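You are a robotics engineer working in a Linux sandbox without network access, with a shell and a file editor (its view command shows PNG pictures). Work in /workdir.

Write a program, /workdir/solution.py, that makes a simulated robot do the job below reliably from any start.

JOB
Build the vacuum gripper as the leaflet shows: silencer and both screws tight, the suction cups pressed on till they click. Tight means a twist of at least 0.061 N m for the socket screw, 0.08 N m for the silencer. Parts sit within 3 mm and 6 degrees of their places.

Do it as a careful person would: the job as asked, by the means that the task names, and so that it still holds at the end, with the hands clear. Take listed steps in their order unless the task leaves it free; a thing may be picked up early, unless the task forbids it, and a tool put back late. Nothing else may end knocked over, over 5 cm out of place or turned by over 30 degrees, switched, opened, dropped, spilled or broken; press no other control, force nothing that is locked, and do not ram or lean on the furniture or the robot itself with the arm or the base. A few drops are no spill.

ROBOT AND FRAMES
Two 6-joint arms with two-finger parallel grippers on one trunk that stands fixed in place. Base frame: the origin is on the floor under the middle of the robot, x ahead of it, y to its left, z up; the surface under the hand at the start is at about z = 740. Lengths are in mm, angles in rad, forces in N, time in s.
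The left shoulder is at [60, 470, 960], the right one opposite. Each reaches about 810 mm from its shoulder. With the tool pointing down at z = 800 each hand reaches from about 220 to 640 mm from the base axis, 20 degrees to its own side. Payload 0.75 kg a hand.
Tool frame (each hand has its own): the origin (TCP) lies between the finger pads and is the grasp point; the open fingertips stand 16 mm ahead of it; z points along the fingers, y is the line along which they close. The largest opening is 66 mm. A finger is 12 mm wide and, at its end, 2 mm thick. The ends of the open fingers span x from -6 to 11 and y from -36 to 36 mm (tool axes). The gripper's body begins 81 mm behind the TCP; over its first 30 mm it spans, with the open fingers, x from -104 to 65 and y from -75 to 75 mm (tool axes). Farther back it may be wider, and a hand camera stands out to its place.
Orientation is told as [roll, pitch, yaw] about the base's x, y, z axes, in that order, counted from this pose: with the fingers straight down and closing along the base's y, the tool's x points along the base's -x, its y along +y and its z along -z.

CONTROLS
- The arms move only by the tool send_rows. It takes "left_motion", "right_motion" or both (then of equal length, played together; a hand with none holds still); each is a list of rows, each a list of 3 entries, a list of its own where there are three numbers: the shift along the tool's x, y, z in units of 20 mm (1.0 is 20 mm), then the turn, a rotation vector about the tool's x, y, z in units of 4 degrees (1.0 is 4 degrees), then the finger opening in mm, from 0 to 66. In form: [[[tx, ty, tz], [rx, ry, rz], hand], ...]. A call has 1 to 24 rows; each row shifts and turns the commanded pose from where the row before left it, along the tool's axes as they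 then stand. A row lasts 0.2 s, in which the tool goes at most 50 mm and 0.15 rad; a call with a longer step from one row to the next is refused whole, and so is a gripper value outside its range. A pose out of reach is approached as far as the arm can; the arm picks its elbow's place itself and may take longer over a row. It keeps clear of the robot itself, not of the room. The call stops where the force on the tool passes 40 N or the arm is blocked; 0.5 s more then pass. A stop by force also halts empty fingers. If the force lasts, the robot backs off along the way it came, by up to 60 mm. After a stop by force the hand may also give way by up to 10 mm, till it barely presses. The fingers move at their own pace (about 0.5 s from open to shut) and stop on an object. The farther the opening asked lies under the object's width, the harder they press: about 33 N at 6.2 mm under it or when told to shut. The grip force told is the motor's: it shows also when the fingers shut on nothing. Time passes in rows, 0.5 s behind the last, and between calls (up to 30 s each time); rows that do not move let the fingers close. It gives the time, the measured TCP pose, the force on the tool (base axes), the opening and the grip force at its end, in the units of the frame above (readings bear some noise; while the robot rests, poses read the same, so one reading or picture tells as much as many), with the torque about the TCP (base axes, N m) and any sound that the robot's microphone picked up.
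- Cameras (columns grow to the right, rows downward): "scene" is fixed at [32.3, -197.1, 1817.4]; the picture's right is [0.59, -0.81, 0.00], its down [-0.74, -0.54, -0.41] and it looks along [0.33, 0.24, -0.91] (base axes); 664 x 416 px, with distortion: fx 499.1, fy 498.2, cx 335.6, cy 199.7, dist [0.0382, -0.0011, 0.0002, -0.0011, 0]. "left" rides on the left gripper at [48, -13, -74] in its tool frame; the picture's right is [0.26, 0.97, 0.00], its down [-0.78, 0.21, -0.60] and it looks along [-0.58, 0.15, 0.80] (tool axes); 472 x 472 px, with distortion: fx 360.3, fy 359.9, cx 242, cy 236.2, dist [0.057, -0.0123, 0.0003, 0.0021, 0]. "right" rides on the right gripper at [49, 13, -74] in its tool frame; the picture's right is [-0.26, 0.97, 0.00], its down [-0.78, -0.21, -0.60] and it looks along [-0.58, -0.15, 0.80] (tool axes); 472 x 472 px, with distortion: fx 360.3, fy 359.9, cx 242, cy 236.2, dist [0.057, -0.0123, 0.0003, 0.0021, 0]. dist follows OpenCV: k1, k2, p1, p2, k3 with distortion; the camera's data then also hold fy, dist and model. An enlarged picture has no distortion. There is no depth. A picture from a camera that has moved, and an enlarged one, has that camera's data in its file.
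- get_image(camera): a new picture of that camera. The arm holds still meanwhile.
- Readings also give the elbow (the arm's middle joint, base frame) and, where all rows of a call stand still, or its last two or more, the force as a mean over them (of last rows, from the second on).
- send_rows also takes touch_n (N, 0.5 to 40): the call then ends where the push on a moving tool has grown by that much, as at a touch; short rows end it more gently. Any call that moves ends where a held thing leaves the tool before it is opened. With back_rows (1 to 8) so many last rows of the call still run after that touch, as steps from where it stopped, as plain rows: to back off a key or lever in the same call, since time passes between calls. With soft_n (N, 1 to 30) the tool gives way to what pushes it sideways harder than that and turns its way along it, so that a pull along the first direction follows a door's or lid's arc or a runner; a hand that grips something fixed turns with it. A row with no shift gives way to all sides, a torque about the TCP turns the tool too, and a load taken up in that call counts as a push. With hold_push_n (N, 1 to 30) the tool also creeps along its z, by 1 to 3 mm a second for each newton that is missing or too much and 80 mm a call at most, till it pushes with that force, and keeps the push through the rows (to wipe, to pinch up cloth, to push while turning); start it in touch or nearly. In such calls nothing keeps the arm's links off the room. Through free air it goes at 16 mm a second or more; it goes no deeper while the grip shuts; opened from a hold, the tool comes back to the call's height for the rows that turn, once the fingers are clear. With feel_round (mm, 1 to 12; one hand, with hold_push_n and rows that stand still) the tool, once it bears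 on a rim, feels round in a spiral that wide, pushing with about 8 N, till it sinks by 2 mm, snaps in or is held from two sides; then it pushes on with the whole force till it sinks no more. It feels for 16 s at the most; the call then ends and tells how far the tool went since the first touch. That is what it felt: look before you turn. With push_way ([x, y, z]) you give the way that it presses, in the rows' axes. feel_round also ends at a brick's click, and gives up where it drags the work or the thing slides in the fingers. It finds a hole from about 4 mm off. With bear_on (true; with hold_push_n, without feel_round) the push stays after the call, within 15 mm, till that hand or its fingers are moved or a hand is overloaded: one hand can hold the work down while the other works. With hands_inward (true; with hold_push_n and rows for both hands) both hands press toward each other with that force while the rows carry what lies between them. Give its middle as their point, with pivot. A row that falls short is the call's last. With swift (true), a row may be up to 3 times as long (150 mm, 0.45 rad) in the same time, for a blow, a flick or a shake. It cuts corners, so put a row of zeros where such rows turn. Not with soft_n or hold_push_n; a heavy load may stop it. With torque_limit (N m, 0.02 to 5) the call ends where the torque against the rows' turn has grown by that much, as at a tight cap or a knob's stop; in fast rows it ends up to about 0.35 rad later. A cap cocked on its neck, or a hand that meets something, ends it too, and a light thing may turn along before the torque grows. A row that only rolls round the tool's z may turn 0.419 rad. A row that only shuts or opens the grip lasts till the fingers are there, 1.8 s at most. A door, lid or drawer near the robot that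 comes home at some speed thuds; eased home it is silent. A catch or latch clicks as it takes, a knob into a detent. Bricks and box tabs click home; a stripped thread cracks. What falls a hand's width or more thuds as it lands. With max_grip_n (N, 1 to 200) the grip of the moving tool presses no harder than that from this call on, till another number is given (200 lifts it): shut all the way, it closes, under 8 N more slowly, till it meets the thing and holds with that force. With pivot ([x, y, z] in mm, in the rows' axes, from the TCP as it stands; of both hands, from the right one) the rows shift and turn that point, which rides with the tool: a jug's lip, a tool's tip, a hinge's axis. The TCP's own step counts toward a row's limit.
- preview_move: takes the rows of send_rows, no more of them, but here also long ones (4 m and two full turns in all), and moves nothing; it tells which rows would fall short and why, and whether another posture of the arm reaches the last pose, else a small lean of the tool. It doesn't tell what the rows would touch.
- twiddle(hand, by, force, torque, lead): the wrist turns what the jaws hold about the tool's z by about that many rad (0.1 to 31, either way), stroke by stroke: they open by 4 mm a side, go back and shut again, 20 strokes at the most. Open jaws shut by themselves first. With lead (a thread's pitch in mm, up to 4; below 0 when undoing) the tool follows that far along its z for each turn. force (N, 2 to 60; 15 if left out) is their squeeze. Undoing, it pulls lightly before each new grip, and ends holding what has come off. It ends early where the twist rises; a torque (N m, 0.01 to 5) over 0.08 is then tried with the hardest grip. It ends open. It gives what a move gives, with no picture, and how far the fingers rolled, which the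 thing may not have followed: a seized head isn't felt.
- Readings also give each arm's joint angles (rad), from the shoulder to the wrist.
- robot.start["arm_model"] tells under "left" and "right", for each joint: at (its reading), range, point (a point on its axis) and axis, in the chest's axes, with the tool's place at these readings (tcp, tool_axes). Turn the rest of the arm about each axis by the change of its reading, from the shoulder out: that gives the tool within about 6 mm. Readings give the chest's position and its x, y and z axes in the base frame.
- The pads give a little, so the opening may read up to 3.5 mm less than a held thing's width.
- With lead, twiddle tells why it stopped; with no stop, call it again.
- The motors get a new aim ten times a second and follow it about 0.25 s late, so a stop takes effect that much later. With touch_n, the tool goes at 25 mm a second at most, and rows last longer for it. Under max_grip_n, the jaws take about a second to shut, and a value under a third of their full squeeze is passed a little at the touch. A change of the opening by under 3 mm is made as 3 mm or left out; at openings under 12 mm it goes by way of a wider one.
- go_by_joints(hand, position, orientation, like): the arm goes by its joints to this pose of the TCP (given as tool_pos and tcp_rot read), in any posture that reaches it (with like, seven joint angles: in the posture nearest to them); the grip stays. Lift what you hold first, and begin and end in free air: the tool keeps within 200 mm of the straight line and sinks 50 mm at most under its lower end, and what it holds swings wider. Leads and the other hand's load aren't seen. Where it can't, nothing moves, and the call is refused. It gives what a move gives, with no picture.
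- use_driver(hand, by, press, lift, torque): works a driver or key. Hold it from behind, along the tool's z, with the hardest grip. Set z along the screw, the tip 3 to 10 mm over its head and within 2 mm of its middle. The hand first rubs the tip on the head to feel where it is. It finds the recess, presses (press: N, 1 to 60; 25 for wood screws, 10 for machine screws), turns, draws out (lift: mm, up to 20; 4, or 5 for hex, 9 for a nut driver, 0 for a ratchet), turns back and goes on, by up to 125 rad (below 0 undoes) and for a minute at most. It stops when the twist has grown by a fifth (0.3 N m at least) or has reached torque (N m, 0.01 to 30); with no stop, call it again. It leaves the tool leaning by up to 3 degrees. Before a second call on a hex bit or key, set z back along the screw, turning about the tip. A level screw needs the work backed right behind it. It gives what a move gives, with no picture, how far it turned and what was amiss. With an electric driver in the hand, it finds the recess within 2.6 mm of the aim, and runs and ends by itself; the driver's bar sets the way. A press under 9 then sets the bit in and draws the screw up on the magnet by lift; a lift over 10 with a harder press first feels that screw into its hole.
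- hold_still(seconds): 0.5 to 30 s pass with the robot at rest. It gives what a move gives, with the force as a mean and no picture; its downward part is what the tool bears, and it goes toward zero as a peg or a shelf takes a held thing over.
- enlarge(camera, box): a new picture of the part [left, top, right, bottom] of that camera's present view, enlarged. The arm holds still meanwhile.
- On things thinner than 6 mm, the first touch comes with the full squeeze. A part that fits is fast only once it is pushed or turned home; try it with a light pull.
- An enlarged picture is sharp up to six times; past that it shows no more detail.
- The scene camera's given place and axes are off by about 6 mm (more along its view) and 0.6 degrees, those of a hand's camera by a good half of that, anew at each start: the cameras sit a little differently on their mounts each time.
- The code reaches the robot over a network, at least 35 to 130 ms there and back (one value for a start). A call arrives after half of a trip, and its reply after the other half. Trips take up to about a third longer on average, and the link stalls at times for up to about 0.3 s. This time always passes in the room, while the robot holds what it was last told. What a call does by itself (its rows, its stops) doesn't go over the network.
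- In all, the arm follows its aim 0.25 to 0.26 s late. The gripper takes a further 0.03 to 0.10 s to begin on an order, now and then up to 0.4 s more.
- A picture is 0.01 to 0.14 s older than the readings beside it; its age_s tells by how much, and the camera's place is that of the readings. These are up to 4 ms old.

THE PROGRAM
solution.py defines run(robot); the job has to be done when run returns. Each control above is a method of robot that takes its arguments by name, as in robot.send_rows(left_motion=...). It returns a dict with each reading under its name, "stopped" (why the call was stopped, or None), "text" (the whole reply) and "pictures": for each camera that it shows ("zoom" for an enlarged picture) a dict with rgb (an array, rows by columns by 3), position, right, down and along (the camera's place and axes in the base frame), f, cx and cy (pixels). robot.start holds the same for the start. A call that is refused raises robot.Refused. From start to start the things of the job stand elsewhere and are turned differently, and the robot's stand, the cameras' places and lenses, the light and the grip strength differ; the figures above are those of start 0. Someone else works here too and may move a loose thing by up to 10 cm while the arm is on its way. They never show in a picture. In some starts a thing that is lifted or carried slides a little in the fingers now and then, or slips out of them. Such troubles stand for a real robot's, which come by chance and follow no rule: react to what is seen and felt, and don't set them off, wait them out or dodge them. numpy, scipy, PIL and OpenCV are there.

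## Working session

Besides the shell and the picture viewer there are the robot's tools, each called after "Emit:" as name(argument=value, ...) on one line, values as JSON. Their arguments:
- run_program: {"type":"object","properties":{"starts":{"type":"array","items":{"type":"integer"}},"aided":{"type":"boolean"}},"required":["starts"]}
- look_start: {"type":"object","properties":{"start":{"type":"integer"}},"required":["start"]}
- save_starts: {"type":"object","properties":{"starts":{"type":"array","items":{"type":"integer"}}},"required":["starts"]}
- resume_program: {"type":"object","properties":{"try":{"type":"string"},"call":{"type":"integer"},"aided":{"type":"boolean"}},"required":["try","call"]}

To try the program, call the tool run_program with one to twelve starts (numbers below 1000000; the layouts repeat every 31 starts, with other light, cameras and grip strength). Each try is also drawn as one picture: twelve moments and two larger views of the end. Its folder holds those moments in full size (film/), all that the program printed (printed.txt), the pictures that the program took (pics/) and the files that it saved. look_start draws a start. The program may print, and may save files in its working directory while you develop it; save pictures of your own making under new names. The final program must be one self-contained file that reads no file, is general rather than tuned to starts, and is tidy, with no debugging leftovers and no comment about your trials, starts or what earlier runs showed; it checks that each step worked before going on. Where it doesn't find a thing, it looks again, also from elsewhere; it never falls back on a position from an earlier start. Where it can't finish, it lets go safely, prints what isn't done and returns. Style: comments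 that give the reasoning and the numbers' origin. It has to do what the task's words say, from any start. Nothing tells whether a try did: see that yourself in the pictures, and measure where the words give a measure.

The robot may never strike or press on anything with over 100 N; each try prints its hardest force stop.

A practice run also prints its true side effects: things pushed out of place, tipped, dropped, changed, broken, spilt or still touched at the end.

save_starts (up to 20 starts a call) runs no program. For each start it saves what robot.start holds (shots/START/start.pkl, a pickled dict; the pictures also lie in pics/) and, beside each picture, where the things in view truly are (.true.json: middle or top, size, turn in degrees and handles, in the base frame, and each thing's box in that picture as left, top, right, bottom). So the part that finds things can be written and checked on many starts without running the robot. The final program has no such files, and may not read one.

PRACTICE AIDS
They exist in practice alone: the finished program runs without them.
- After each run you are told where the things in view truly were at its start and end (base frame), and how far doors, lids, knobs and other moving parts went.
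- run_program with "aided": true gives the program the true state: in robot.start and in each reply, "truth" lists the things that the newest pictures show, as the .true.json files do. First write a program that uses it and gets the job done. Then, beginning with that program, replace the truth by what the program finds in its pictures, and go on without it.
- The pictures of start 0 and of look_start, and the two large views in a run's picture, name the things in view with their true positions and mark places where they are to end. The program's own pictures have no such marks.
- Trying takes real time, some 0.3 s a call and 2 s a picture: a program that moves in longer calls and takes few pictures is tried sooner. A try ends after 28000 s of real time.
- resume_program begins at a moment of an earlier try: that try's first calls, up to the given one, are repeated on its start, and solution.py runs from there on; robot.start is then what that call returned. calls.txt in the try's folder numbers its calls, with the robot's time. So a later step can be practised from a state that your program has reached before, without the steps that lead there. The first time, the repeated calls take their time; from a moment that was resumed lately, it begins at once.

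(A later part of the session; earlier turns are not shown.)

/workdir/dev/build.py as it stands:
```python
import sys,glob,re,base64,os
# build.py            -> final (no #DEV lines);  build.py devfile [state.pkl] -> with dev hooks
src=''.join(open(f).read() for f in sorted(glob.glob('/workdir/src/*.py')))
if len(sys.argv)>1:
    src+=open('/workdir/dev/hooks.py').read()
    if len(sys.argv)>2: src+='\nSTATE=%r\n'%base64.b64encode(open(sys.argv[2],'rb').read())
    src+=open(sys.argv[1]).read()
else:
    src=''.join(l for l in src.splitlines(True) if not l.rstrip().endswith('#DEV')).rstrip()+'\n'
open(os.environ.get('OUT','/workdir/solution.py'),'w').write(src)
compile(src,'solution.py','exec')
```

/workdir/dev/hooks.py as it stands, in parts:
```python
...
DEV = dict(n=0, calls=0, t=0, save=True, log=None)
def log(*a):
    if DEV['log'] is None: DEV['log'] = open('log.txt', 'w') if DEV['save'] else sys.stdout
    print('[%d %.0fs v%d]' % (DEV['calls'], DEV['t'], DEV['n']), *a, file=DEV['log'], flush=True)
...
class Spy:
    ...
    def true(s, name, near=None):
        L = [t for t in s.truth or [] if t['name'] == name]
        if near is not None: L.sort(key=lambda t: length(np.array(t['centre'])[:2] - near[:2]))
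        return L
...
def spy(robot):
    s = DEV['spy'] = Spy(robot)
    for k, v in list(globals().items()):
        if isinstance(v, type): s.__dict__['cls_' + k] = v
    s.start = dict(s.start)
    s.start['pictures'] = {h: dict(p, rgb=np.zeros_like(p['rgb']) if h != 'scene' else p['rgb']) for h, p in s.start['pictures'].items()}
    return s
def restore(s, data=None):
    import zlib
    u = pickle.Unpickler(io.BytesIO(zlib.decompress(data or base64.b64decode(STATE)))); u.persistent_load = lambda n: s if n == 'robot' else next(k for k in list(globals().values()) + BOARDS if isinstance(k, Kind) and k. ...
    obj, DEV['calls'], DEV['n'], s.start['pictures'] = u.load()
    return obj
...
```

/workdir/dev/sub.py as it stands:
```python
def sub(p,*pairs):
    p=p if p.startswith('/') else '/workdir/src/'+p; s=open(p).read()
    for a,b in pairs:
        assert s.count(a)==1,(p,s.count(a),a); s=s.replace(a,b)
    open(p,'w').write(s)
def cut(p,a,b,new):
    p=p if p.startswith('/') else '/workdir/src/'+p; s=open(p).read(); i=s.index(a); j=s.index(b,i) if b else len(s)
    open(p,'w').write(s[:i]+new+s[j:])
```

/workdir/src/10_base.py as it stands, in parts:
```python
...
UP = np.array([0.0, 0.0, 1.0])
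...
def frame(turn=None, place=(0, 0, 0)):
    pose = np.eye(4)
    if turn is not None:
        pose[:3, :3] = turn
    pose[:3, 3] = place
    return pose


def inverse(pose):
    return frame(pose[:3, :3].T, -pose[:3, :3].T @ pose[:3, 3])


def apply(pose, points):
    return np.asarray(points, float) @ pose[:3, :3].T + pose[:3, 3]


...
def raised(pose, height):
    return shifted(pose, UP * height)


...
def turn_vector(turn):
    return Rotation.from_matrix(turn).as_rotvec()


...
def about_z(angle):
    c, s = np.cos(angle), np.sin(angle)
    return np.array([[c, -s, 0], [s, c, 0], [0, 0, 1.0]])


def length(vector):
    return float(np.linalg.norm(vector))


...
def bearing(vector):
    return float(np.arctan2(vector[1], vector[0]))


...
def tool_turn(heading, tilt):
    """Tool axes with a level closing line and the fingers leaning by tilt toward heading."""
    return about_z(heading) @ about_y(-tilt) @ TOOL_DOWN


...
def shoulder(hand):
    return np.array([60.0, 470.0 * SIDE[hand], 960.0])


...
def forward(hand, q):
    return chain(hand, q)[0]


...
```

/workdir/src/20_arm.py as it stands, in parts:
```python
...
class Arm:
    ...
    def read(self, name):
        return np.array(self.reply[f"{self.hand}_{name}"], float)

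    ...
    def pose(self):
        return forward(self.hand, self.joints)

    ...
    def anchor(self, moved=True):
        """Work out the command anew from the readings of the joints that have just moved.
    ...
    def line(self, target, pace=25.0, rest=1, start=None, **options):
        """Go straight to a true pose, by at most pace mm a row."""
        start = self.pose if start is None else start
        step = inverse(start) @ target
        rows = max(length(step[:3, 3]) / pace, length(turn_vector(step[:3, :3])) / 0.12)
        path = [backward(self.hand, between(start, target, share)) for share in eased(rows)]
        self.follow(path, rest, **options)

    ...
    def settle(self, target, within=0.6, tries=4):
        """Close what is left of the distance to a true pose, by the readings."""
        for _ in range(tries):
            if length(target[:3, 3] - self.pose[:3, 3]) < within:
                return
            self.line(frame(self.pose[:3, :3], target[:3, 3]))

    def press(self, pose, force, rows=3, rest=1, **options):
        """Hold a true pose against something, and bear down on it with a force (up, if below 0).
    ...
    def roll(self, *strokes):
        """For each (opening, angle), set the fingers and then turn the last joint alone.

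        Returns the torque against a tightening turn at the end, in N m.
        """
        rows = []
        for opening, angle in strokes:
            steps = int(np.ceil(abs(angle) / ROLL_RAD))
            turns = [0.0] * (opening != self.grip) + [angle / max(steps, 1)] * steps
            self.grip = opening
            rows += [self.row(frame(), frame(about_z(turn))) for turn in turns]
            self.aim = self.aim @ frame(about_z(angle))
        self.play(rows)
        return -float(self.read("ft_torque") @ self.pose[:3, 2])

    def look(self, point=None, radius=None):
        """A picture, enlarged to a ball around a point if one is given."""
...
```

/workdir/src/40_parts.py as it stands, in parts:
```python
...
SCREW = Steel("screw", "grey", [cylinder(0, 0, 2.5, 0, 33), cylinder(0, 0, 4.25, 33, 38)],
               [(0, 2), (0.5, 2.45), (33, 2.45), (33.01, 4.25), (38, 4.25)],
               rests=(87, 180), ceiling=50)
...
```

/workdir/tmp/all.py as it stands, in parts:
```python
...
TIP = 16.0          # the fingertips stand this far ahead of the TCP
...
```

View /workdir/runs/025_start0/film.png

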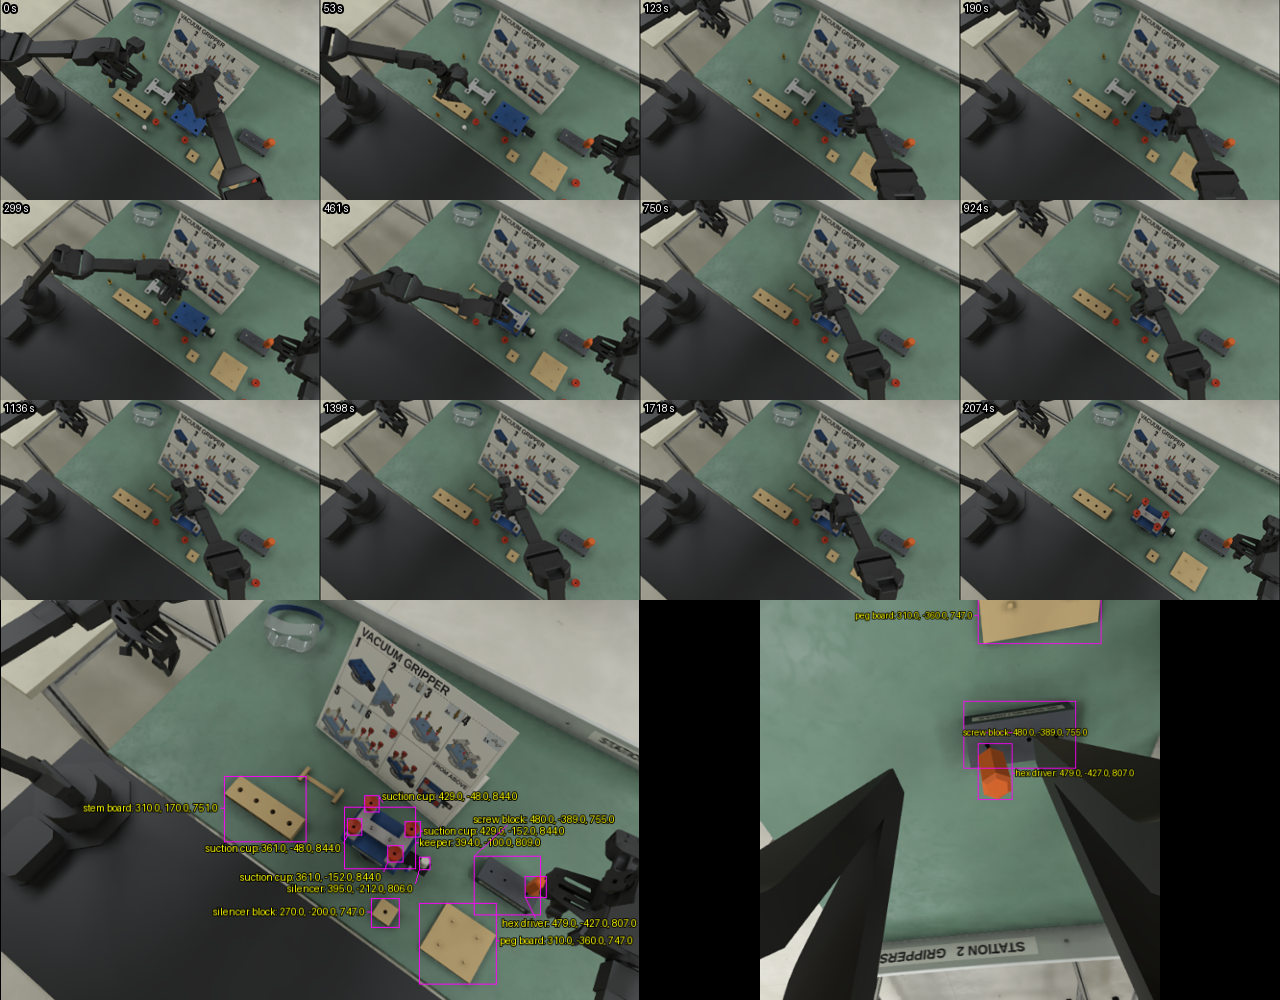

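```bash
cd /workdir && grep -v "sink\|candidate\|checkpoint\|took" runs/025_start0/log.txt | sed 's/  */ /g' | cut -c1-170 | awk 'NR>215' | awk '/tighten/{n++} n>=1' | grep -v "stroke [0-9]\.\|stroke [12][0-9]\." | head -70; ls runs/025_start0/ck* | tr '\n' ' '
```

```text
runs/025_start0/ck_j_1161.pkl runs/025_start0/ck_j_1464.pkl runs/025_start0/ck_j_1524.pkl runs/025_start0/ck_j_1607.pkl runs/025_start0/ck_j_1632.pkl runs/025_start0/ck_j_1655.pkl runs/025_start0/ck_j_1679.pkl runs/025_start0/ck_j_206.pkl runs/025_start0/ck_j_236.pkl runs/025_start0/ck_j_264.pkl runs/025_start0/ck_j_291.pkl runs/025_start0/ck_j_320.pkl runs/025_start0/ck_j_347.pkl runs/025_start0/ck_j_373.pkl runs/025_start0/ck_j_402.pkl runs/025_start0/ck_j_57.pkl runs/025_start0/ck_j_833.pkl runs/025_start0/ck_j_88.pkl 
```

```bash
cd /workdir && ls runs | tr '\n' ' '; for r in 017 018 019; do echo == $r; grep -i "screw" runs/${r}*/log.txt | sed 's/  */ /g' | cut -c1-150 | head -4; done; echo; sed 's/  */ /g' runs/021*/log.txt | cut -c1-170 | head -70
```

```text
002_start1 004_start0 005_start0 006_start0 007_start0 007_start4 007_start9 008_start0 008_start19 008_start8 009_start0 010_start8 011_start15 011_start4 012_start0 012_start27 012_start7 013_start0 014_start0 015_start0 016_start0 017_start0 018_start0 019_start0 020_start0 021_start0 022_start0 023_start0 023_start11 023_start15 023_start21 023_start3 023_start30 023_start5 023_start7 024_start0 024_start4 024_start5 025_start0 == 017
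== 018
== 019

[423 697s v65] [-0.14 0.18 0.97]
[433 704s v66] [0.19 0.33 0.97] [0.49 0.35 1.35] ([395.0, -124.0, 799.0], 0, -157.0, [780.0, 818.0])
[442 711s v67] [0.49 0.23 2.15] [0.44 0.47 2.24] ([395.0, -124.0, 799.0], 0, -159.0, [780.0, 818.0])
[451 717s v68] [-0.06 0.09 2.37] [0.13 0.3 2.36] ([395.0, -124.0, 799.0], 0, -160.0, [780.0, 818.0])
[451 717s v68] 0 1 0 [0.16 0.15 0.08 0.12 0.08 0.2 0.11 0.11 0.12 0.12 0.14 0.13 0.11 0.06 0.03] mean 0.102 [0.13 0.3 2.36]
[475 736s v68] 0 1 16 [ 0.07 0.03 -0.01 0.01 0.04 0.06 0.04 0.04 0.05 0.02 0.04 0.05 0.03 0.05 -0.01] mean 0.028 [ 1.66 -0.49 3.47]
[483 745s v68] [3.77 0.01 0.72]
[493 753s v69] [3.61 0.31 1.01] [4.17 0.35 1.59] ([395.0, -124.0, 799.0], 0, -165.0, [780.0, 818.0])
[502 759s v70] [3.96 0.28 1.42] [4.67 0.61 1.66] ([395.0, -124.0, 799.0], 0, -166.0, [780.0, 818.0])
[511 766s v71] [4.72 0.32 1.4 ] [5.39 0.58 1.42] ([395.0, -124.0, 799.0], 0, -168.0, [780.0, 818.0])
[511 766s v71] 3.3 1 0 [0.17 0.16 0.17 0.15 0.15 0.12 0.19 0.18 0.15 0.14 0.1 0.19 0.19 0.19 0.17] mean 0.169 [5.39 0.58 1.42]
[535 784s v71] 3.3 1 16 [ 0.03 0.05 -0.01 0.04 0.03 0.01 0.05 0.02 0.06 0.01 0.01 0.04 0.01 0.02 0.02] mean 0.028 [ 3.78 -1.23 1.32]
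[543 794s v71] [2.83 0.2 2.31]
[553 801s v72] [3.54 0.17 2.4 ] [3.27 0.43 2.16] ([395.0, -124.0, 799.0], 0, -169.0, [780.0, 818.0])
[562 808s v73] [2.51 0.34 2.6 ] [2.97 0.55 2.76] ([395.0, -124.0, 799.0], 0, -169.0, [780.0, 818.0])
[571 814s v74] [2.62 0.12 2.91] [3.12 0.6 2.85] ([395.0, -124.0, 799.0], 0, -169.0, [780.0, 818.0])
[571 814s v74] 3.3 2.5 0 [ 0.03 0.15 0.13 0.13 0.09 0. 0.06 0.14 0.09 0.09 -0.02 0.06 0.09 0.08 0.06] mean 0.098 [3.12 0.6 2.85]
[595 832s v74] 3.3 2.5 16 [-0.02 0. 0.02 0. 0. -0.02 0.01 0.02 0.01 -0.02 0.02 0.02 0. 0.02 0.01] mean 0.007 [ 2.66 -1.17 3.61]
[596 835s v74] checkpoint sc4
```

```bash
cd /workdir && awk '/^\[11[0-9][0-9] /{f=1} f' runs/025_start0/log.txt | grep -v "sink\|candidate\|checkpoint\|took" | sed 's/  */ /g; s/^\[[0-9]* [0-9]*s v[0-9]*\]//' | cut -c1-150 | sed -n '8,100p' | grep -v "stroke [12][0-9]\."; for r in 017 018 019 020; do echo == $r; sed 's/  */ /g' runs/${r}*/log.txt | grep "124.0, \(79\|80\|81\)" | cut -c1-130 | sed -n '1,3p;$p'; done
```

```text
 tighten right lean 0.0 idle -0.011942631687911476
 stroke 2.4 twist 0.052 w 6.8 [-0.47 -1.6 0.69] [ 395. -124. 804.] t0 y-105.0
 stroke 2.9 twist 0.014 w 7.0 [ 0.72 -0.24 0.91] [ 395. -124. 803.] t0 y-131.0
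 stroke 5.3 twist 0.042 w 7.0 [-0.58 -1.65 1.42] [ 395. -124. 803.] t0 y81.0
 stroke 5.8 twist 0.016 w 6.8 [ 0.82 -0.42 0.82] [ 395. -124. 803.] t0 y54.0
 stroke 8.2 twist 0.053 w 7.0 [ 0.7 -2.07 1.47] [ 395. -124. 803.] t0 y-91.0
 stroke 8.7 twist 0.028 w 6.8 [ 0.65 -0.7 1.46] [ 395. -124. 803.] t0 y-124.0
 stroke 31.9 twist 0.072 w 7.0 [-0.46 -1.37 0.71] [ 395. -124. 800.] t0 y-13.0
 stroke 32.4 twist 0.042 w 7.0 [ 0.09 -0.84 0.79] [ 395. -124. 800.] t0 y-42.0
 stroke 32.9 twist 0.006 w 7.0 [ 0.1 -1.03 0.91] [ 395. -124. 800.] t0 y-71.0
 stroke 35.3 twist 0.062 w 7.0 [-0.77 -1.52 0.68] [ 395. -124. 799.] t0 y144.0
 stroke 35.8 twist 0.030 w 6.8 [ 0.9 -0.25 0.99] [ 395. -124. 799.] t0 y116.0
 stroke 38.2 twist 0.114 w 6.8 [-0.6 -1.42 0.65] [ 395. -124. 799.] t0 y13.0
 stroke 38.7 twist 0.100 w 6.8 [ 0.49 -0.24 1.19] [ 395. -124. 799.] t0 y12.0
 stroke 39.2 twist 0.092 w 6.8 [ 0.88 -0.35 1.67] [ 395. -124. 799.] t0 y11.0
 leaflet 0.36295784
 peg board 0.85987556
 stem board 0.7384837
 silencer block 0.7692249
 screw block 0.8518995
 MOVE suction cup right [ 307. -133. 754.] -> [430. -47. 844.] w 30 cost 0.4 pick 8/404 [-0.2 0.7 1.1] put 8/544 [-0. 1.1 0.1]
 TROUBLE something has been moved
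 leaflet 0.36801657
 peg board 0.8587532
 stem board 0.7829525
 silencer block 0.77827907
 screw block 0.86828285
 MOVE suction cup right [300. 22. 754.] -> [430. -47. 844.] w 30 cost 0.4 pick 8/523 [ 0. 0.9 -0.3] put 8/544 [-0. 1.1 0.1]
 locate [ 0.43 -0.37 -0.01] [ 0.43 0.65 -0.74 -0. ] 111 0.99 0.98
 at grasp [-0.07 -0.22 0.18]
 width 23.4 33.1 [ 0.15 -0.16 0.16]
 hold [-0.76 -0.29 1.17 0.08 0.16 -0.01] 28 0.47 [432.44 -46.55 873.89] t0.6 [431. -48. 875.] t1 y173.0
 body [ 0.47 0.2 -0.07 -0. 0. -0.01] 37 1.00
 hover [-0.59 -0.8 1.88]
 > send_ro r 3 [430.4, -45.0, 853.2] F [6.2, 7.6, 24.7] Tz 0.0 w 27.9 32.9 {'heard': 'snap'}
 seated [429.65 -47.07 843.5 ] [429. -48. 844.] t0 y172.0
 MOVE suction cup right [ 232. -465. 754.] -> [ 430. -151. 844.] w 30 cost 0.5 pick 16/232 [0. 0.6 0. ] put 16/548 [0.1 1.5 0.4]
 locate [-0.65 -1.29 0.01] [ 0.02 -0.05 0.62 0. ] 101 0.89 0.98
 at grasp [-0.27 -0.09 -0.58]
 width 23.2 32.9 [-0.18 0.21 -0.55]
 hold [ 0.26 -0.33 0.05 0.02 -0.61 0.01] 60 0.97 [ 430.52 -149.96 866.87] t0.3 [ 430. -150. 867.] t0 y177.0
 body [ 0.44 -0. 0.09 0. -0. -0.01] 16 1.00
 hover [-0.16 0.12 3.01]
 > send_ro r 3 [434.8, -151.5, 849.4] F [5.0, 3.5, 15.4] Tz 0.01 w 27.7 33.2 {'heard': 'snap'}
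 seated [ 429.51 -151.07 843.5 ] [ 429. -152. 844.] t0 y177.0
 MOVE suction cup right [228. -87. 755.] -> [ 362. -151. 844.] w 30 cost 4.1 pick 15/414 [0.4 0.8 1.3] put 72/521 [-0.9 1.8 2.4]
 locate [ 0.77 -1.18 0.02] [ 0.26 -0.16 -1.55 -0. ] 145 0.90 0.99
 at grasp [ 0.12 0.71 -0.45]
 width 23.8 33.0 [ 0.04 0.84 -0.26]
 hold [-0.62 -0.5 1.64 -0.04 -0.39 0.04] 62 0.71 [ 362.27 -152.04 872.43] t0.9 [ 361. -151. 872.] t1 y6.0
 body [0. 0. 0. 0. 0. 0.] 0 0.00
 hover [0.56 0.13 3.15]
 > send_ro r 3 [359.6, -139.3, 856.3] F [-3.3, -4.7, 19.3] Tz -0.24 w 28.5 33.3 {'heard': 'snap'}
 seated [ 361.51 -150.98 843.5 ] [ 361. -152. 844.] t0 y5.0
 MOVE suction cup right [ 328. -468. 754.] -> [362. -47. 844.] w 30 cost 0.4 pick 8/300 [0. 0.6 0.1] put 8/546 [0.1 1.4 0.9]
 locate [-0.14 -1.15 0.01] [-0.33 -0.06 0.73 0. ] 97 0.96 0.98
 at grasp [-0.46 0.51 -0.11]
 width 23.2 32.4 [-0.03 0.84 0.04]
 hold [-0.2 -0.27 -0.83 -0.01 -0.2 0. ] 29 0.53 [365.25 -47.07 871.15] t0.1 [363. -48. 873.] t2 y-103.0
 body [ 0.44 0.72 -0.39 -0. 0. -0.03] 53 1.00
 hover [0.02 0.16 2.75]
 > send_ro r 3 [366.7, -48.2, 847.8] F [3.7, 3.5, 18.5] Tz 0.08 w 27.7 32.9 {'heard': 'snap'}
 seated [361.65 -46.98 843.5 ] [361. -48. 844.] t0 y-103.0
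 END
== 017
[274 494s v53] ([395.0, -124.0, 804.0], 0, -107.0, [785.0, 823.0])
[276 520s v54] ([395.0, -124.0, 803.0], 0, 81.0, [784.0, 822.0])
[276 520s v54] ([395.0, -124.0, 803.0], 0, 81.0, [784.0, 822.0])
== 018
[286 508s v54] [ 0.12 -0.66 0.8 ] [-0.4 -0.51 0.43] 6.8 Tz -0.01 dq -0.009 ([395.0, -124.0, 803.0], 0, 25.0, [784.0, 822.0])
[292 517s v55] [-0.9 -0.65 -0.49] [-0.01 -1.32 -0.37] 7.0 Tz 0.08 dq -0.018 ([395.0, -124.0, 803.0], 0, 154.0, [784.0, 822.0])
[298 525s v56] [-2.14 -0.07 -0.25] [ 0.45 -2.27 -0.59] 7.2 Tz 0.13 dq -0.007 ([395.0, -124.0, 802.0], 0, -78.0, [783.0, 821.0])
[352 601s v65] [-4.13 0.43 1.55] [ 0.02 -0.99 1.72] 6.3 Tz 0.03 dq 0.004 ([395.0, -124.0, 799.0], 0, -158.0, [780.0, 818.0])
== 019
[342 593s v66] ([395.0, -124.0, 799.0], 0, -63.0, [780.0, 818.0])
[352 608s v67] ([395.0, -124.0, 799.0], 0, -92.0, [780.0, 818.0])
[362 622s v68] ([395.0, -124.0, 799.0], 0, -120.0, [780.0, 818.0])
[412 681s v73] ([395.0, -124.0, 799.0], 0, -150.0, [780.0, 818.0])
== 020
[461 727s v66] [1.41 0.74 5.26] [1.68 0.18 5.76] ([395.0, -124.0, 799.0], 0, -153.0, [780.0, 818.0])
[470 734s v67] [1.72 0.75 6.15] [2.23 0.05 6.65] ([395.0, -124.0, 799.0], 0, -153.0, [780.0, 818.0])
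[479 740s v68] [1.9 0.89 6.85] [1.92 0.23 7.05] ([395.0, -124.0, 799.0], 0, -153.0, [780.0, 818.0])
[595 834s v74] [ 4.36 -0.32 9.67] [ 3.97 -1.85 9.97] ([395.0, -124.0, 799.0], 0, -153.0, [780.0, 818.0])
```

```bash
cd /workdir && for r in 013 014 022; do echo == $r; sed 's/  */ /g' runs/${r}*/log.txt | grep -- "-21[12].0, 80\|twiddl" | cut -c1-230 | head -12; done; echo; sed 's/  */ /g' runs/019*/log.txt | cut -c1-200 | head -24; cat dev/xlib.py | head -70
```

```text
== 013
== 014
[78 109s v27] ([395.0, -212.0, 809.0], 0, -165.0)
[79 170s v27] > twiddle r 0 {'hand': 'right', 'by': 25, 'force': 30, 'torque': 0.12, 'lead': 1.0} [396.0, -211.9, 829.4] F [-0.3, -1.5, -0.5] Tz 0.02 w 28.5 0.1 {'fingers rolled': 8.901, 'strokes': 9}
[80 170s v28] ([395.0, -212.0, 807.0], 0, 46.0)
[81 221s v28] > twiddle r 0 {'hand': 'right', 'by': 25, 'force': 30, 'torque': 0.12, 'lead': 1.0} [396.2, -211.5, 829.1] F [-0.5, -1.7, 0.0] Tz -0.01 w 28.3 0.1 {'stopped': 'the twist at the wrist rose to the torque asked for', 'f
[82 221s v29] ([395.0, -212.0, 806.0], 0, -155.0)
== 022
[709 985s v87] 12 9.9 [0.17 0.14 0.14 0.16 0.16 0.17 0.12 0.1 ] ([395.0, -212.0, 806.0], 0, -160.0, [785.0, 826.0])
[721 995s v88] 20 18.8 [0.21 0.21 0.2 0.19 0.2 0.26 0.16 0.17] ([395.0, -212.0, 806.0], 0, -166.0, [785.0, 826.0])
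[733 1004s v89] 200 33.1 [0.39 0.31 0.29 0.24 0.3 0.38 0.26 0.25] ([395.0, -212.0, 806.0], 0, -166.0, [785.0, 826.0])

[337 584s v65] > send_ro r 10 {'torque_limit': 0.03} [394.3, -122.0, 827.3] F [2.2, 1.1, 5.1] Tz -0.03 w 6.8 32.8 {'stopped': 'stopped in row 10 (right hand): the torque grew by the amount asked; the 
[337 584s v65] 2.423 T [-0.27 0.12 -0.03] [-1.68 0.69 -0.57]
[338 584s v65] > send_ro r 10 {'torque_limit': 0.03} [394.4, -121.9, 827.3] F [0.1, 2.6, 4.3] Tz -0.1 w 6.8 32.8 {'stopped': 'stopped in row 3 (right hand): the torque grew by the amount asked; the co
[338 584s v65] 2.395 T [-0.04 0.23 -0.1 ] [-1.56 0.76 -0.59]
[339 588s v65] > send_ro r 10 {'torque_limit': 0.03} [394.8, -121.6, 827.4] F [2.5, 2.5, 0.7] Tz -0.03 w 6.8 32.9 {'stopped': 'stopped in row 8 (right hand): the torque grew by the amount asked; the c
[339 588s v65] 2.068 T [-0.17 0.11 -0.03] [-1.11 1.09 -0.48]
[340 592s v65] 1.576 T [ 0.11 -0.15 0.04] [-0.35 1.31 -0.48]
[342 593s v66] ([395.0, -124.0, 799.0], 0, -63.0, [780.0, 818.0])
[346 603s v66] 0.03 turned 0.495 T [-0.1 0.09 -0.01] [ 0.05 -0.11 0.07] [ 0.14 0.89 -0.09]
[347 604s v66] > hold_st r 0 {'seconds': 0.5} [396.0, -121.8, 827.8] F [0.2, -0.9, 0.3] Tz 0.03 w 7.0 32.8 
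[348 605s v66] > hold_st r 0 {'seconds': 0.5} [396.0, -121.8, 827.8] F [1.4, 0.1, -0.1] Tz 0.04 w 7.0 32.7 
[349 606s v66] > hold_st r 0 {'seconds': 0.5} [396.0, -121.8, 827.8] F [1.3, -0.1, 0.3] Tz 0.02 w 7.0 33.1 
[350 607s v66] > hold_st r 0 {'seconds': 0.5} [396.0, -121.8, 827.8] F [0.8, -0.1, -0.2] Tz 0.04 w 7.0 32.9 
[350 607s v66] [0.03, 0.04, 0.02, 0.04]
[352 608s v67] ([395.0, -124.0, 799.0], 0, -92.0, [780.0, 818.0])
[356 617s v67] 0.03 turned 0.488 T [ 0.24 -0.12 0.01] [ 0.06 -0.15 0.05] [ 0.52 0.6 -0.08]
[357 618s v67] > hold_st r 0 {'seconds': 0.5} [396.4, -122.1, 827.8] F [1.5, -1.1, 0.3] Tz 0.07 w 7.0 32.9 
[358 619s v67] > hold_st r 0 {'seconds': 0.5} [396.4, -122.1, 827.8] F [1.1, 0.4, -0.3] Tz 0.06 w 7.0 33.3 
[359 620s v67] > hold_st r 0 {'seconds': 0.5} [396.4, -122.1, 827.8] F [0.7, 0.7, 0.2] Tz 0.07 w 7.0 32.7 
[360 622s v67] > hold_st r 0 {'seconds': 0.5} [396.4, -122.1, 827.8] F [1.3, 0.6, -0.9] Tz 0.03 w 7.0 33.5 
[360 622s v67] [0.07, 0.06, 0.07, 0.03]
[362 622s v68] ([395.0, -124.0, 799.0], 0, -120.0, [780.0, 818.0])
[366 628s v68] > send_ro r 17 {'torque_limit': 0.03} [396.3, -122.6, 827.6] F [2.4, 2.0, 2.3] Tz -0.03 w 7.2 33.1 {'stopped': 'stopped in row 8 (right hand): the torque grew by the amount asked; the c
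[366 628s v68] 0.03 turned 0.184 T [-0.12 0.12 0.02] [-0.14 0.1 -0.03] [ 0.41 0.1 -0.28]
def tr(robot,name,near):
    L=robot.true(name,np.array(near,float)); return L and (L[0]['centre'],L[0]['tilt'],L[0]['yaw'],L[0].get('foot_top_z'))
def xloc(a,kind,p):
    v=a.look(np.array(p)+UP*kind.height/2,kind.height*.8)
    T=inverse(v.camera)@frame(None,p)
    T=best_shift(v,kind.plane(v),v.fingers,kind.outline(T),T,8,20)
    f,P=fit_part(kind,[v],v.camera@T,[3,3,1.5,.01,.01,1e-6],(3,2,1,.5)); log('loc',kind.name,P[:3,3],f.count,'%.2f'%f.share); return P
def xpick(a,kind,p,h,tilt=0,x=0,dyaw=0,opening=40,force=200):
    p=np.array(p,float); Rt=tool_turn(bearing(p-shoulder(a.hand))+dyaw,tilt)
    G=lambda p: frame(Rt,p+UP*h-Rt[:,0]*x)
    a.grip=opening
    a.swing([raised(G(p),150),raised(G(p),60)]); 
    P=xloc(a,kind,p) if kind is not SCREW else frame(None,p)
    g=G(P[:3,3]); a.line(raised(g,kind.height-h+22)); a.settle(raised(g,kind.height-h+22)); a.line(g,pace=12); a.settle(g); log('at grasp',a.pose[:3,3]-g[:3,3])
    held=inverse(a.pose)@P; held[1,3]=0
    a.set_grip(0,force); log('grip',a.opening,a.read('gripper_force'))
    a.line(raised(a.pose,110),pace=20)
    return held
def xinhand(a,kind,held):
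    v=a.look(apply(a.pose@held,(0,0,12)),24)
    T=inverse(a.mount)@held
    f,P=fit_part(kind,[v],a.pose@held,[2,2,2,.05,.05,1e-6],(3,2,1,.5,.3)); H=inverse(a.pose)@P
    log('inhand',held[:3,3],held[:3,2],'->',H[:3,3],H[:3,2],f.count,'%.2f'%f.share,np.sqrt(np.diag(f.covariance))*[1,1,1,57,57,0],'world mid',apply(P,(0,0,kind.height/2)))
    return H
def xover(a,held,p,dyaw=0):
    # tool pose with the held part upright at p
    u=held[:3,2]; tilt=np.arctan2(u[0],-u[2]) 
    R0=tool_turn(bearing(p-shoulder(a.hand))+dyaw,0); Rt=turn_onto(R0@u,UP)@R0
    return frame(Rt,p-Rt@held[:3,3])
def xinsert(robot,a,kind,name,held,mouth,forces=(0,3,8,14,20,26,26),err=(0,0,0),dyaw=0,opening=34):
    T0=xover(a,held,mouth+err,dyaw)
    a.swing([raised(T0,70)]); T=raised(T0,5); a.line(T); a.settle(T); log('stretch',stretch(a.hand,T))
    xinhand(a,kind,held); log('hover',apply(a.pose,held[:3,3])-mouth,tr(robot,name,mouth))
    robot.verbose=True
    for F in forces:
        d=min(apply(a.pose,held[:3,3])[2]-mouth[2],0)-2
        a.press(raised(T0,d),F+.01); log('F',F,'foot',apply(a.pose,held[:3,3])-mouth,'rot',np.degrees(turn_vector(T0[:3,:3].T@a.pose[:3,:3])))
    xinhand(a,kind,held); log(tr(robot,name,mouth))
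    d=apply(a.pose,held[:3,3])[2]-mouth[2]
    a.press(raised(T0,d),0); log('relaxed',apply(a.pose,held[:3,3])-mouth)
    robot.verbose=False
    if opening:
        a.set_grip(opening); log('opened',apply(a.pose,held[:3,3])-mouth)
        a.line(raised(a.pose,70)); a.look(mouth+UP*15,40); log(tr(robot,name,mouth))

def xkeeper(v,guess,spread=(8,8,2,.01,.01,.1),reaches=(6,4,2,1,.6)):
    plane=v.colours()[0]; T=inverse(v.camera)@guess
    f=Fit(lambda x:[(v,plane,grown(v.fingers,3),nudged(T,x))],lambda _:KEEPER_EDGES,spread,reaches); P=nudged(guess,f.x)
    log('keeper',P[:3,3],np.degrees(bearing(P[:3,0])),P[:3,2],f.count,'%.2f'%f.share,'x',f.x*[1,1,1,57,57,57]); return P
def xscrewin(robot,a,held,mouth,T0,depths=(0,-3,-8,-14,-20,-26,-30,-33)):
    robot.verbose=True; T=raised(T0,4)
    for z in depths:
        a.line(raised(T0,z),pace=3,start=T,free=False); T=raised(T0,z); f=apply(a.pose,held[:3,3])-mouth; log('z',z,f)
        if f[2]-z>6: break
    a.press(raised(T0,f[2]),3); log('pressed',apply(a.pose,held[:3,3])-mouth)
    robot.verbose=False
    xinhand(a,SCREW,held); log(tr(robot,'socket screw',mouth))
def xtwiddle(robot,a,name,mouth,held,n=3,**kw):
    for i in range(n):
        r=a.call('twiddle',hand=a.hand,by=31,**kw); log('foot',apply(a.pose,held[:3,3])-mouth,'q',a.reading)
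        a.look(mouth,30); log(tr(robot,name,mouth))
        if r['stopped']: break
    a.way*=0; a.anchor(); a.grip=a.opening
def roll(a,by,step=.4,rest=0,**kw):
    n=int(np.ceil(abs(by)/step))
    return a.call('send_rows',**{a.hand+'_motion':[[[0,0,0],[0,0,np.degrees(by/n)/4],a.grip]]*n+[[[0,0,0],[0,0,0],a.grip]]*rest},**kw)
```

```bash
cd /workdir && tail -32 runs/021_start0/solution.py | cut -c1-220; grep -n "def set_grip" -A8 runs/021_start0/solution.py
```

```text
    for z in depths:
        a.line(raised(T0,z),pace=3,start=T,free=False); T=raised(T0,z); f=apply(a.pose,held[:3,3])-mouth; log('z',z,f)
        if f[2]-z>6: break
    a.press(raised(T0,f[2]),3); log('pressed',apply(a.pose,held[:3,3])-mouth)
    robot.verbose=False
    xinhand(a,SCREW,held); log(tr(robot,'socket screw',mouth))
def xtwiddle(robot,a,name,mouth,held,n=3,**kw):
    for i in range(n):
        r=a.call('twiddle',hand=a.hand,by=31,**kw); log('foot',apply(a.pose,held[:3,3])-mouth,'q',a.reading)
        a.look(mouth,30); log(tr(robot,name,mouth))
        if r['stopped']: break
    a.way*=0; a.anchor(); a.grip=a.opening
def roll(a,by,step=.4,rest=0,**kw):
    n=int(np.ceil(abs(by)/step))
    return a.call('send_rows',**{a.hand+'_motion':[[[0,0,0],[0,0,np.degrees(by/n)/4],a.grip]]*n+[[[0,0,0],[0,0,0],a.grip]]*rest},**kw)
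def run(robot):
    robot=spy(robot); c,held=restore(robot); L,R=c.arms; a=R; a.reply=robot.robot.start; DEV['calls']=420; a.way*=0; a.aim=forward('right',a.reading)
    mouth=apply(c.body,(24,0,11))
    tip=lambda: apply(inverse(a.pose),mouth)-(0,0,TIP)
    a.set_grip(16)
    for x,z in ((0,1),(3.3,1),(3.3,2.5)):
        T=frame(tool_turn(.8,0)); T[:3,3]=mouth-T[:3,:3]@(x,0,TIP+z); a.line(raised(T,10)); a.line(T); a.settle(T,.4,6); log(tip()); a.press(a.pose,0,1,0)
        for grip in (0,16):
            Z=[]
            for k in range(3):
                a.set_grip(grip); t0=tip()
                for j in range(5):
                    roll(a,.08); Z.append(a.read('ft_torque')[2])
                t1=tip(); a.set_grip(16); roll(a,-.4)
                if not grip: a.look(mouth+UP*5,12); log(t0,t1,tr(robot,'socket screw',mouth))
            log(x,z,grip,np.array(Z),'mean %.3f'%np.mean(np.reshape(Z,(3,5))[:,1:]),t1)
    a.line(raised(a.pose,100)); checkpoint(c,'sc4')
328:    def set_grip(self, opening, force=None):
329-        self.grip = opening
330-        self.send([self.aim], **({} if force is None else {"max_grip_n": force}))
331-
332-    def look(self, point=None, radius=None):
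333-        """A picture, enlarged to a ball around a point if one is given."""
334-        lens = self.robot.start["pictures"][self.hand]
335-        height, width = lens["rgb"].shape[:2]
336-        box = np.array([0, 0, width, height])
```

```bash
cd /workdir
python3 - <<'EOF'
exec(open('/workdir/dev/sub.py').read())
sub('20_arm.py',('''        return -float(self.read("ft_torque") @ self.pose[:3, 2])''','''        return -float(self.read("ft_torque") @ forward(self.hand, self.reading)[:3, 2])'''))
EOF
cat > dev/x_tq.py <<'EOF'
def run(robot):
    robot = spy(robot)
    try:
        job = restore(robot); DEV['calls'] = 503; DEV['n'] = 200
        for a in job.arms: a.reply = robot.robot.start
        a = job.arms[1]; a.way *= 0; a.anchor(); a.grip = 15.5
        screws = [p for p in job.bench.fitted if p.kind is SCREW]
        def yaw(spot):
            a.look(spot + UP * 3, 12); return robot.true('socket screw', spot)[0]['yaw']
        def take(spot, x, z, r=-.25):
            T = frame(tool_turn(bearing(spot - shoulder('right')), 0)); T = T @ frame(about_z(r)); T[:3, 3] = spot - T[:3, :3] @ (x, 0, TIP + z)
            a.roll((15.5, turn_vector(a.pose[:3, :3].T @ T[:3, :3])[2]))
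            a.line(raised(T, 6)); a.line(T); a.settle(T, .5, 5); a.press(a.pose, 0, 1, 0)
        spot = apply(screws[0].pose, UP * 28); log('spot', spot)
        tip = lambda: apply(inverse(a.pose), spot) - (0, 0, TIP)
        res = []
        for x, z in ((3.3, 2.5), (3.3, .5), (3.3, 1.5), (0, 1.2), (1.7, 1.2), (5, 1.2), (6.7, 1.2), (8.3, 1.2), (-1.7, 1.2), (3.3, 1.2), (5, .5), (1.7, .5)):
            take(spot, x, z)
            a.roll((0, .1)); t0 = tip(); Z = [a.roll((0, .06)) for _ in range(7)]; t1 = tip(); w = a.opening; F = a.read('contact_force')
            a.roll((15.5, -.4), (15.5, .1)); I = [a.roll((15.5, .06)) for _ in range(5)]
            log(x, z, t0, t1, 'w', w, 'F', F, np.array(Z), 'T %.3f idle %.3f' % (np.mean(Z), np.mean(I)), 'yaw', yaw(spot)); res.append((np.mean(Z), x, z))
        _, x, z = max(r for r in res if 0 < r[1] < 6)
        a.line(raised(a.pose, 40)); spot = apply(screws[1].pose, UP * 28)
        T = frame(tool_turn(bearing(spot - shoulder('right')), 0), spot + UP * 56); a.line(T)
        y0 = yaw(spot); total = 0
        while total < 2160 - 35:
            by = min(2.4, np.radians(2160 - 30 - total))
            if total == 0 or length(tip()[:2]) > 2.6 or abs(tip()[2] - 1.2) > 1: take(spot, 1.2, 1.2, 0)
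            r = turn_vector(a.pose[:3, :3].T @ T[:3, :3])[2]
            t = a.roll((15.5, r - by / 2), (0, by)); y = yaw(spot); total += (y0 - y) % 360; y0 = y; log('run', total, '%.3f' % t, tip())
        for k in range(5):
            take(spot, x, z)
            for j in range(9):
                t = a.roll((0, .06)); y = yaw(spot); total += (y0 - y + 90) % 360 - 90; y0 = y; log('ramp', total - 2160, '%.3f' % t, tip())
    except Exception:
        import traceback; log(traceback.format_exc()); print('CRASH')
EOF
python3 dev/build.py dev/x_tq.py runs/025_start0/ck_j_402.pkl; python3 dev/names.py
```

```text
unused: ['time', 'wrapped']
unknown attrs: ['BytesIO', 'Pickler', 'SPREAD', 'Unpickler', '__dict__', '__module__', 'b64decode', 'decompress', 'enlarge', 'format_exc', 'getvalue', 'stdout', 'write']
unused attrs: ['__getattr__', 'persistent_id', 'persistent_load', 'reducer_override']
```

Emit:
resume_program(try="025_start0", call=503, aided=true)

```text
start 0: the program ran to its end; ended at 856 s after 172 calls; force stops 0; side effects: vg screw0 is still touched; picture: runs/026_start0/film.png
truly, at the start (base frame, mm): brass stem middle [553.0, 286.0, 766.0], turned -51.0 degrees; brass stem middle [224.0, 187.0, 766.0], turned 107.0 degrees; brass stem middle [360.0, 11.0, 766.0], turned 155.0 degrees; brass stem middle [336.0, 332.0, 766.0], turned -69.0 degrees; keeper middle [440.0, 98.0, 756.0], turned -90.0 degrees; suction cup middle [299.0, 21.0, 754.0], turned -154.0 degrees; suction cup middle [307.0, -134.0, 754.0], turned 48.0 degrees; suction cup middle [328.0, -470.0, 754.0], turned -114.0 degrees; silencer middle [245.0, 46.0, 761.0], turned -133.0 degrees; silencer block middle [270.0, -200.0, 747.0], turned -90.0 degrees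; stem board middle [310.0, 170.0, 751.0], turned -90.0 degrees; leaflet middle [638.0, -12.0, 873.0], turned -98.0 degrees; peg board middle [310.0, -360.0, 747.0], turned -90.0 degrees; hex driver middle [479.0, -428.0, 807.0], turned -91.0 degrees; screw block middle [480.0, -389.0, 755.0], turned -91.0 degrees
truly, at the end (base frame, mm): brass stem middle [361.0, -48.0, 812.0], turned -86.0 degrees; brass stem middle [429.0, -48.0, 812.0], turned -99.0 degrees; brass stem middle [429.0, -152.0, 812.0], turned 107.0 degrees; brass stem middle [361.0, -152.0, 812.0], turned 86.0 degrees; keeper middle [395.0, -100.0, 809.0], turned -90.0 degrees; suction cup middle [299.0, 21.0, 754.0], turned -154.0 degrees; suction cup middle [307.0, -134.0, 754.0], turned 48.0 degrees; suction cup middle [328.0, -470.0, 754.0], turned -114.0 degrees; socket screw middle [395.0, -76.0, 799.0], turned -112.0 degrees; socket screw middle [395.0, -124.0, 804.0], turned 36.0 degrees; keeper rest middle [440.0, 97.0, 746.0], turned -90.0 degrees; silencer block middle [270.0, -200.0, 747.0], turned -90.0 degrees; leaflet middle [638.0, -12.0, 873.0], turned -98.0 degrees; stem board middle [310.0, 170.0, 751.0], turned -90.0 degrees; screw block middle [480.0, -389.0, 755.0], turned -91.0 degrees; hex driver middle [479.0, -427.0, 807.0], turned -91.0 degrees
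CRASH
```

```bash
cd /workdir; sed 's/  */ /g; s/^\[[0-9]* [0-9]*s v/[/' runs/026*/log.txt | cut -c1-220
```

```text
[200] spot [395.61 -75.02 812.5 ]
[201] 3.3 2.5 [ 3.34 -0.48 4.66] [ 2.59 -1.62 4.76] w 0.0 F [1.7 1.9 0. ] [-0.01 0.02 0.01 0. 0.02 0.02 -0.03] T 0.007 idle -0.006 yaw -108.0
[202] 3.3 0.5 [5.4 0.23 2.71] [5.29 0.57 2.55] w 6.3 F [4.2 1.6 1.5] [-0.04 -0.03 -0.08 -0.01 0.04 0.11 0.13] T 0.018 idle 0.013 yaw -108.0
[203] 3.3 1.5 [3.78 0.04 1.58] [4.68 0.47 1.74] w 6.5 F [6.1 3.2 2.4] [-0.01 0.02 0.01 0.05 0.08 0.14 0.17] T 0.066 idle -0.004 yaw -110.0
[204] 0 1.2 [-0.98 0.35 1.86] [-1.19 0.54 1.97] w 6.3 F [ 0. -0.7 0.1] [ 0.05 -0. -0.02 -0.03 0.05 0.14 0.17] T 0.053 idle -0.010 yaw -111.0
[205] 1.7 1.2 [0.96 0.17 1.07] [1.72 0.43 1.87] w 6.3 F [ 0.1 -1.4 0.2] [ 0.01 0.05 -0.05 0. 0.03 0.12 0.11] T 0.040 idle -0.000 yaw -111.0
[206] 5 1.2 [4.88 0.14 1.58] [5.61 0.38 1.83] w 6.3 F [ 0.4 -1.5 0.4] [ 0.02 0.02 -0.03 -0. 0.06 0.14 0.17] T 0.053 idle -0.002 yaw -111.0
[207] 6.7 1.2 [5.84 0.23 1.59] [6.95 0.33 1.76] w 6.3 F [ 4.1 1.6 -0.3] [ 0.05 0.07 -0.03 0.03 0.08 0.1 0.19] T 0.071 idle 0.002 yaw -112.0
[207] > send_ro r 2 [401.9, -64.2, 829.3] F [1.8, 3.7, 0.2] Tz 0.0 w 0.0 24.3 {'stopped': 'stopped in row 2 (right hand): the held thing left the tool; the commanded pose is now the measured one', 'stopped in row 2 (righ
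[207] Traceback (most recent call last):
 File "solution.py", line 1915, in run
 a.roll((0, .1)); t0 = tip(); Z = [a.roll((0, .06)) for _ in range(7)]; t1 = tip(); w = a.opening; F = a.read('contact_force')
 ~~~~~~^^^^^^^^^
 File "solution.py", line 353, in roll
 self.play(rows)
 ~~~~~~~~~^^^^^^
 File "solution.py", line 265, in play
 raise Stopped(self.reply["stopped"])
<run_path>.Stopped: stopped in row 2 (right hand): the held thing left the tool; the commanded pose is now the measured one
```

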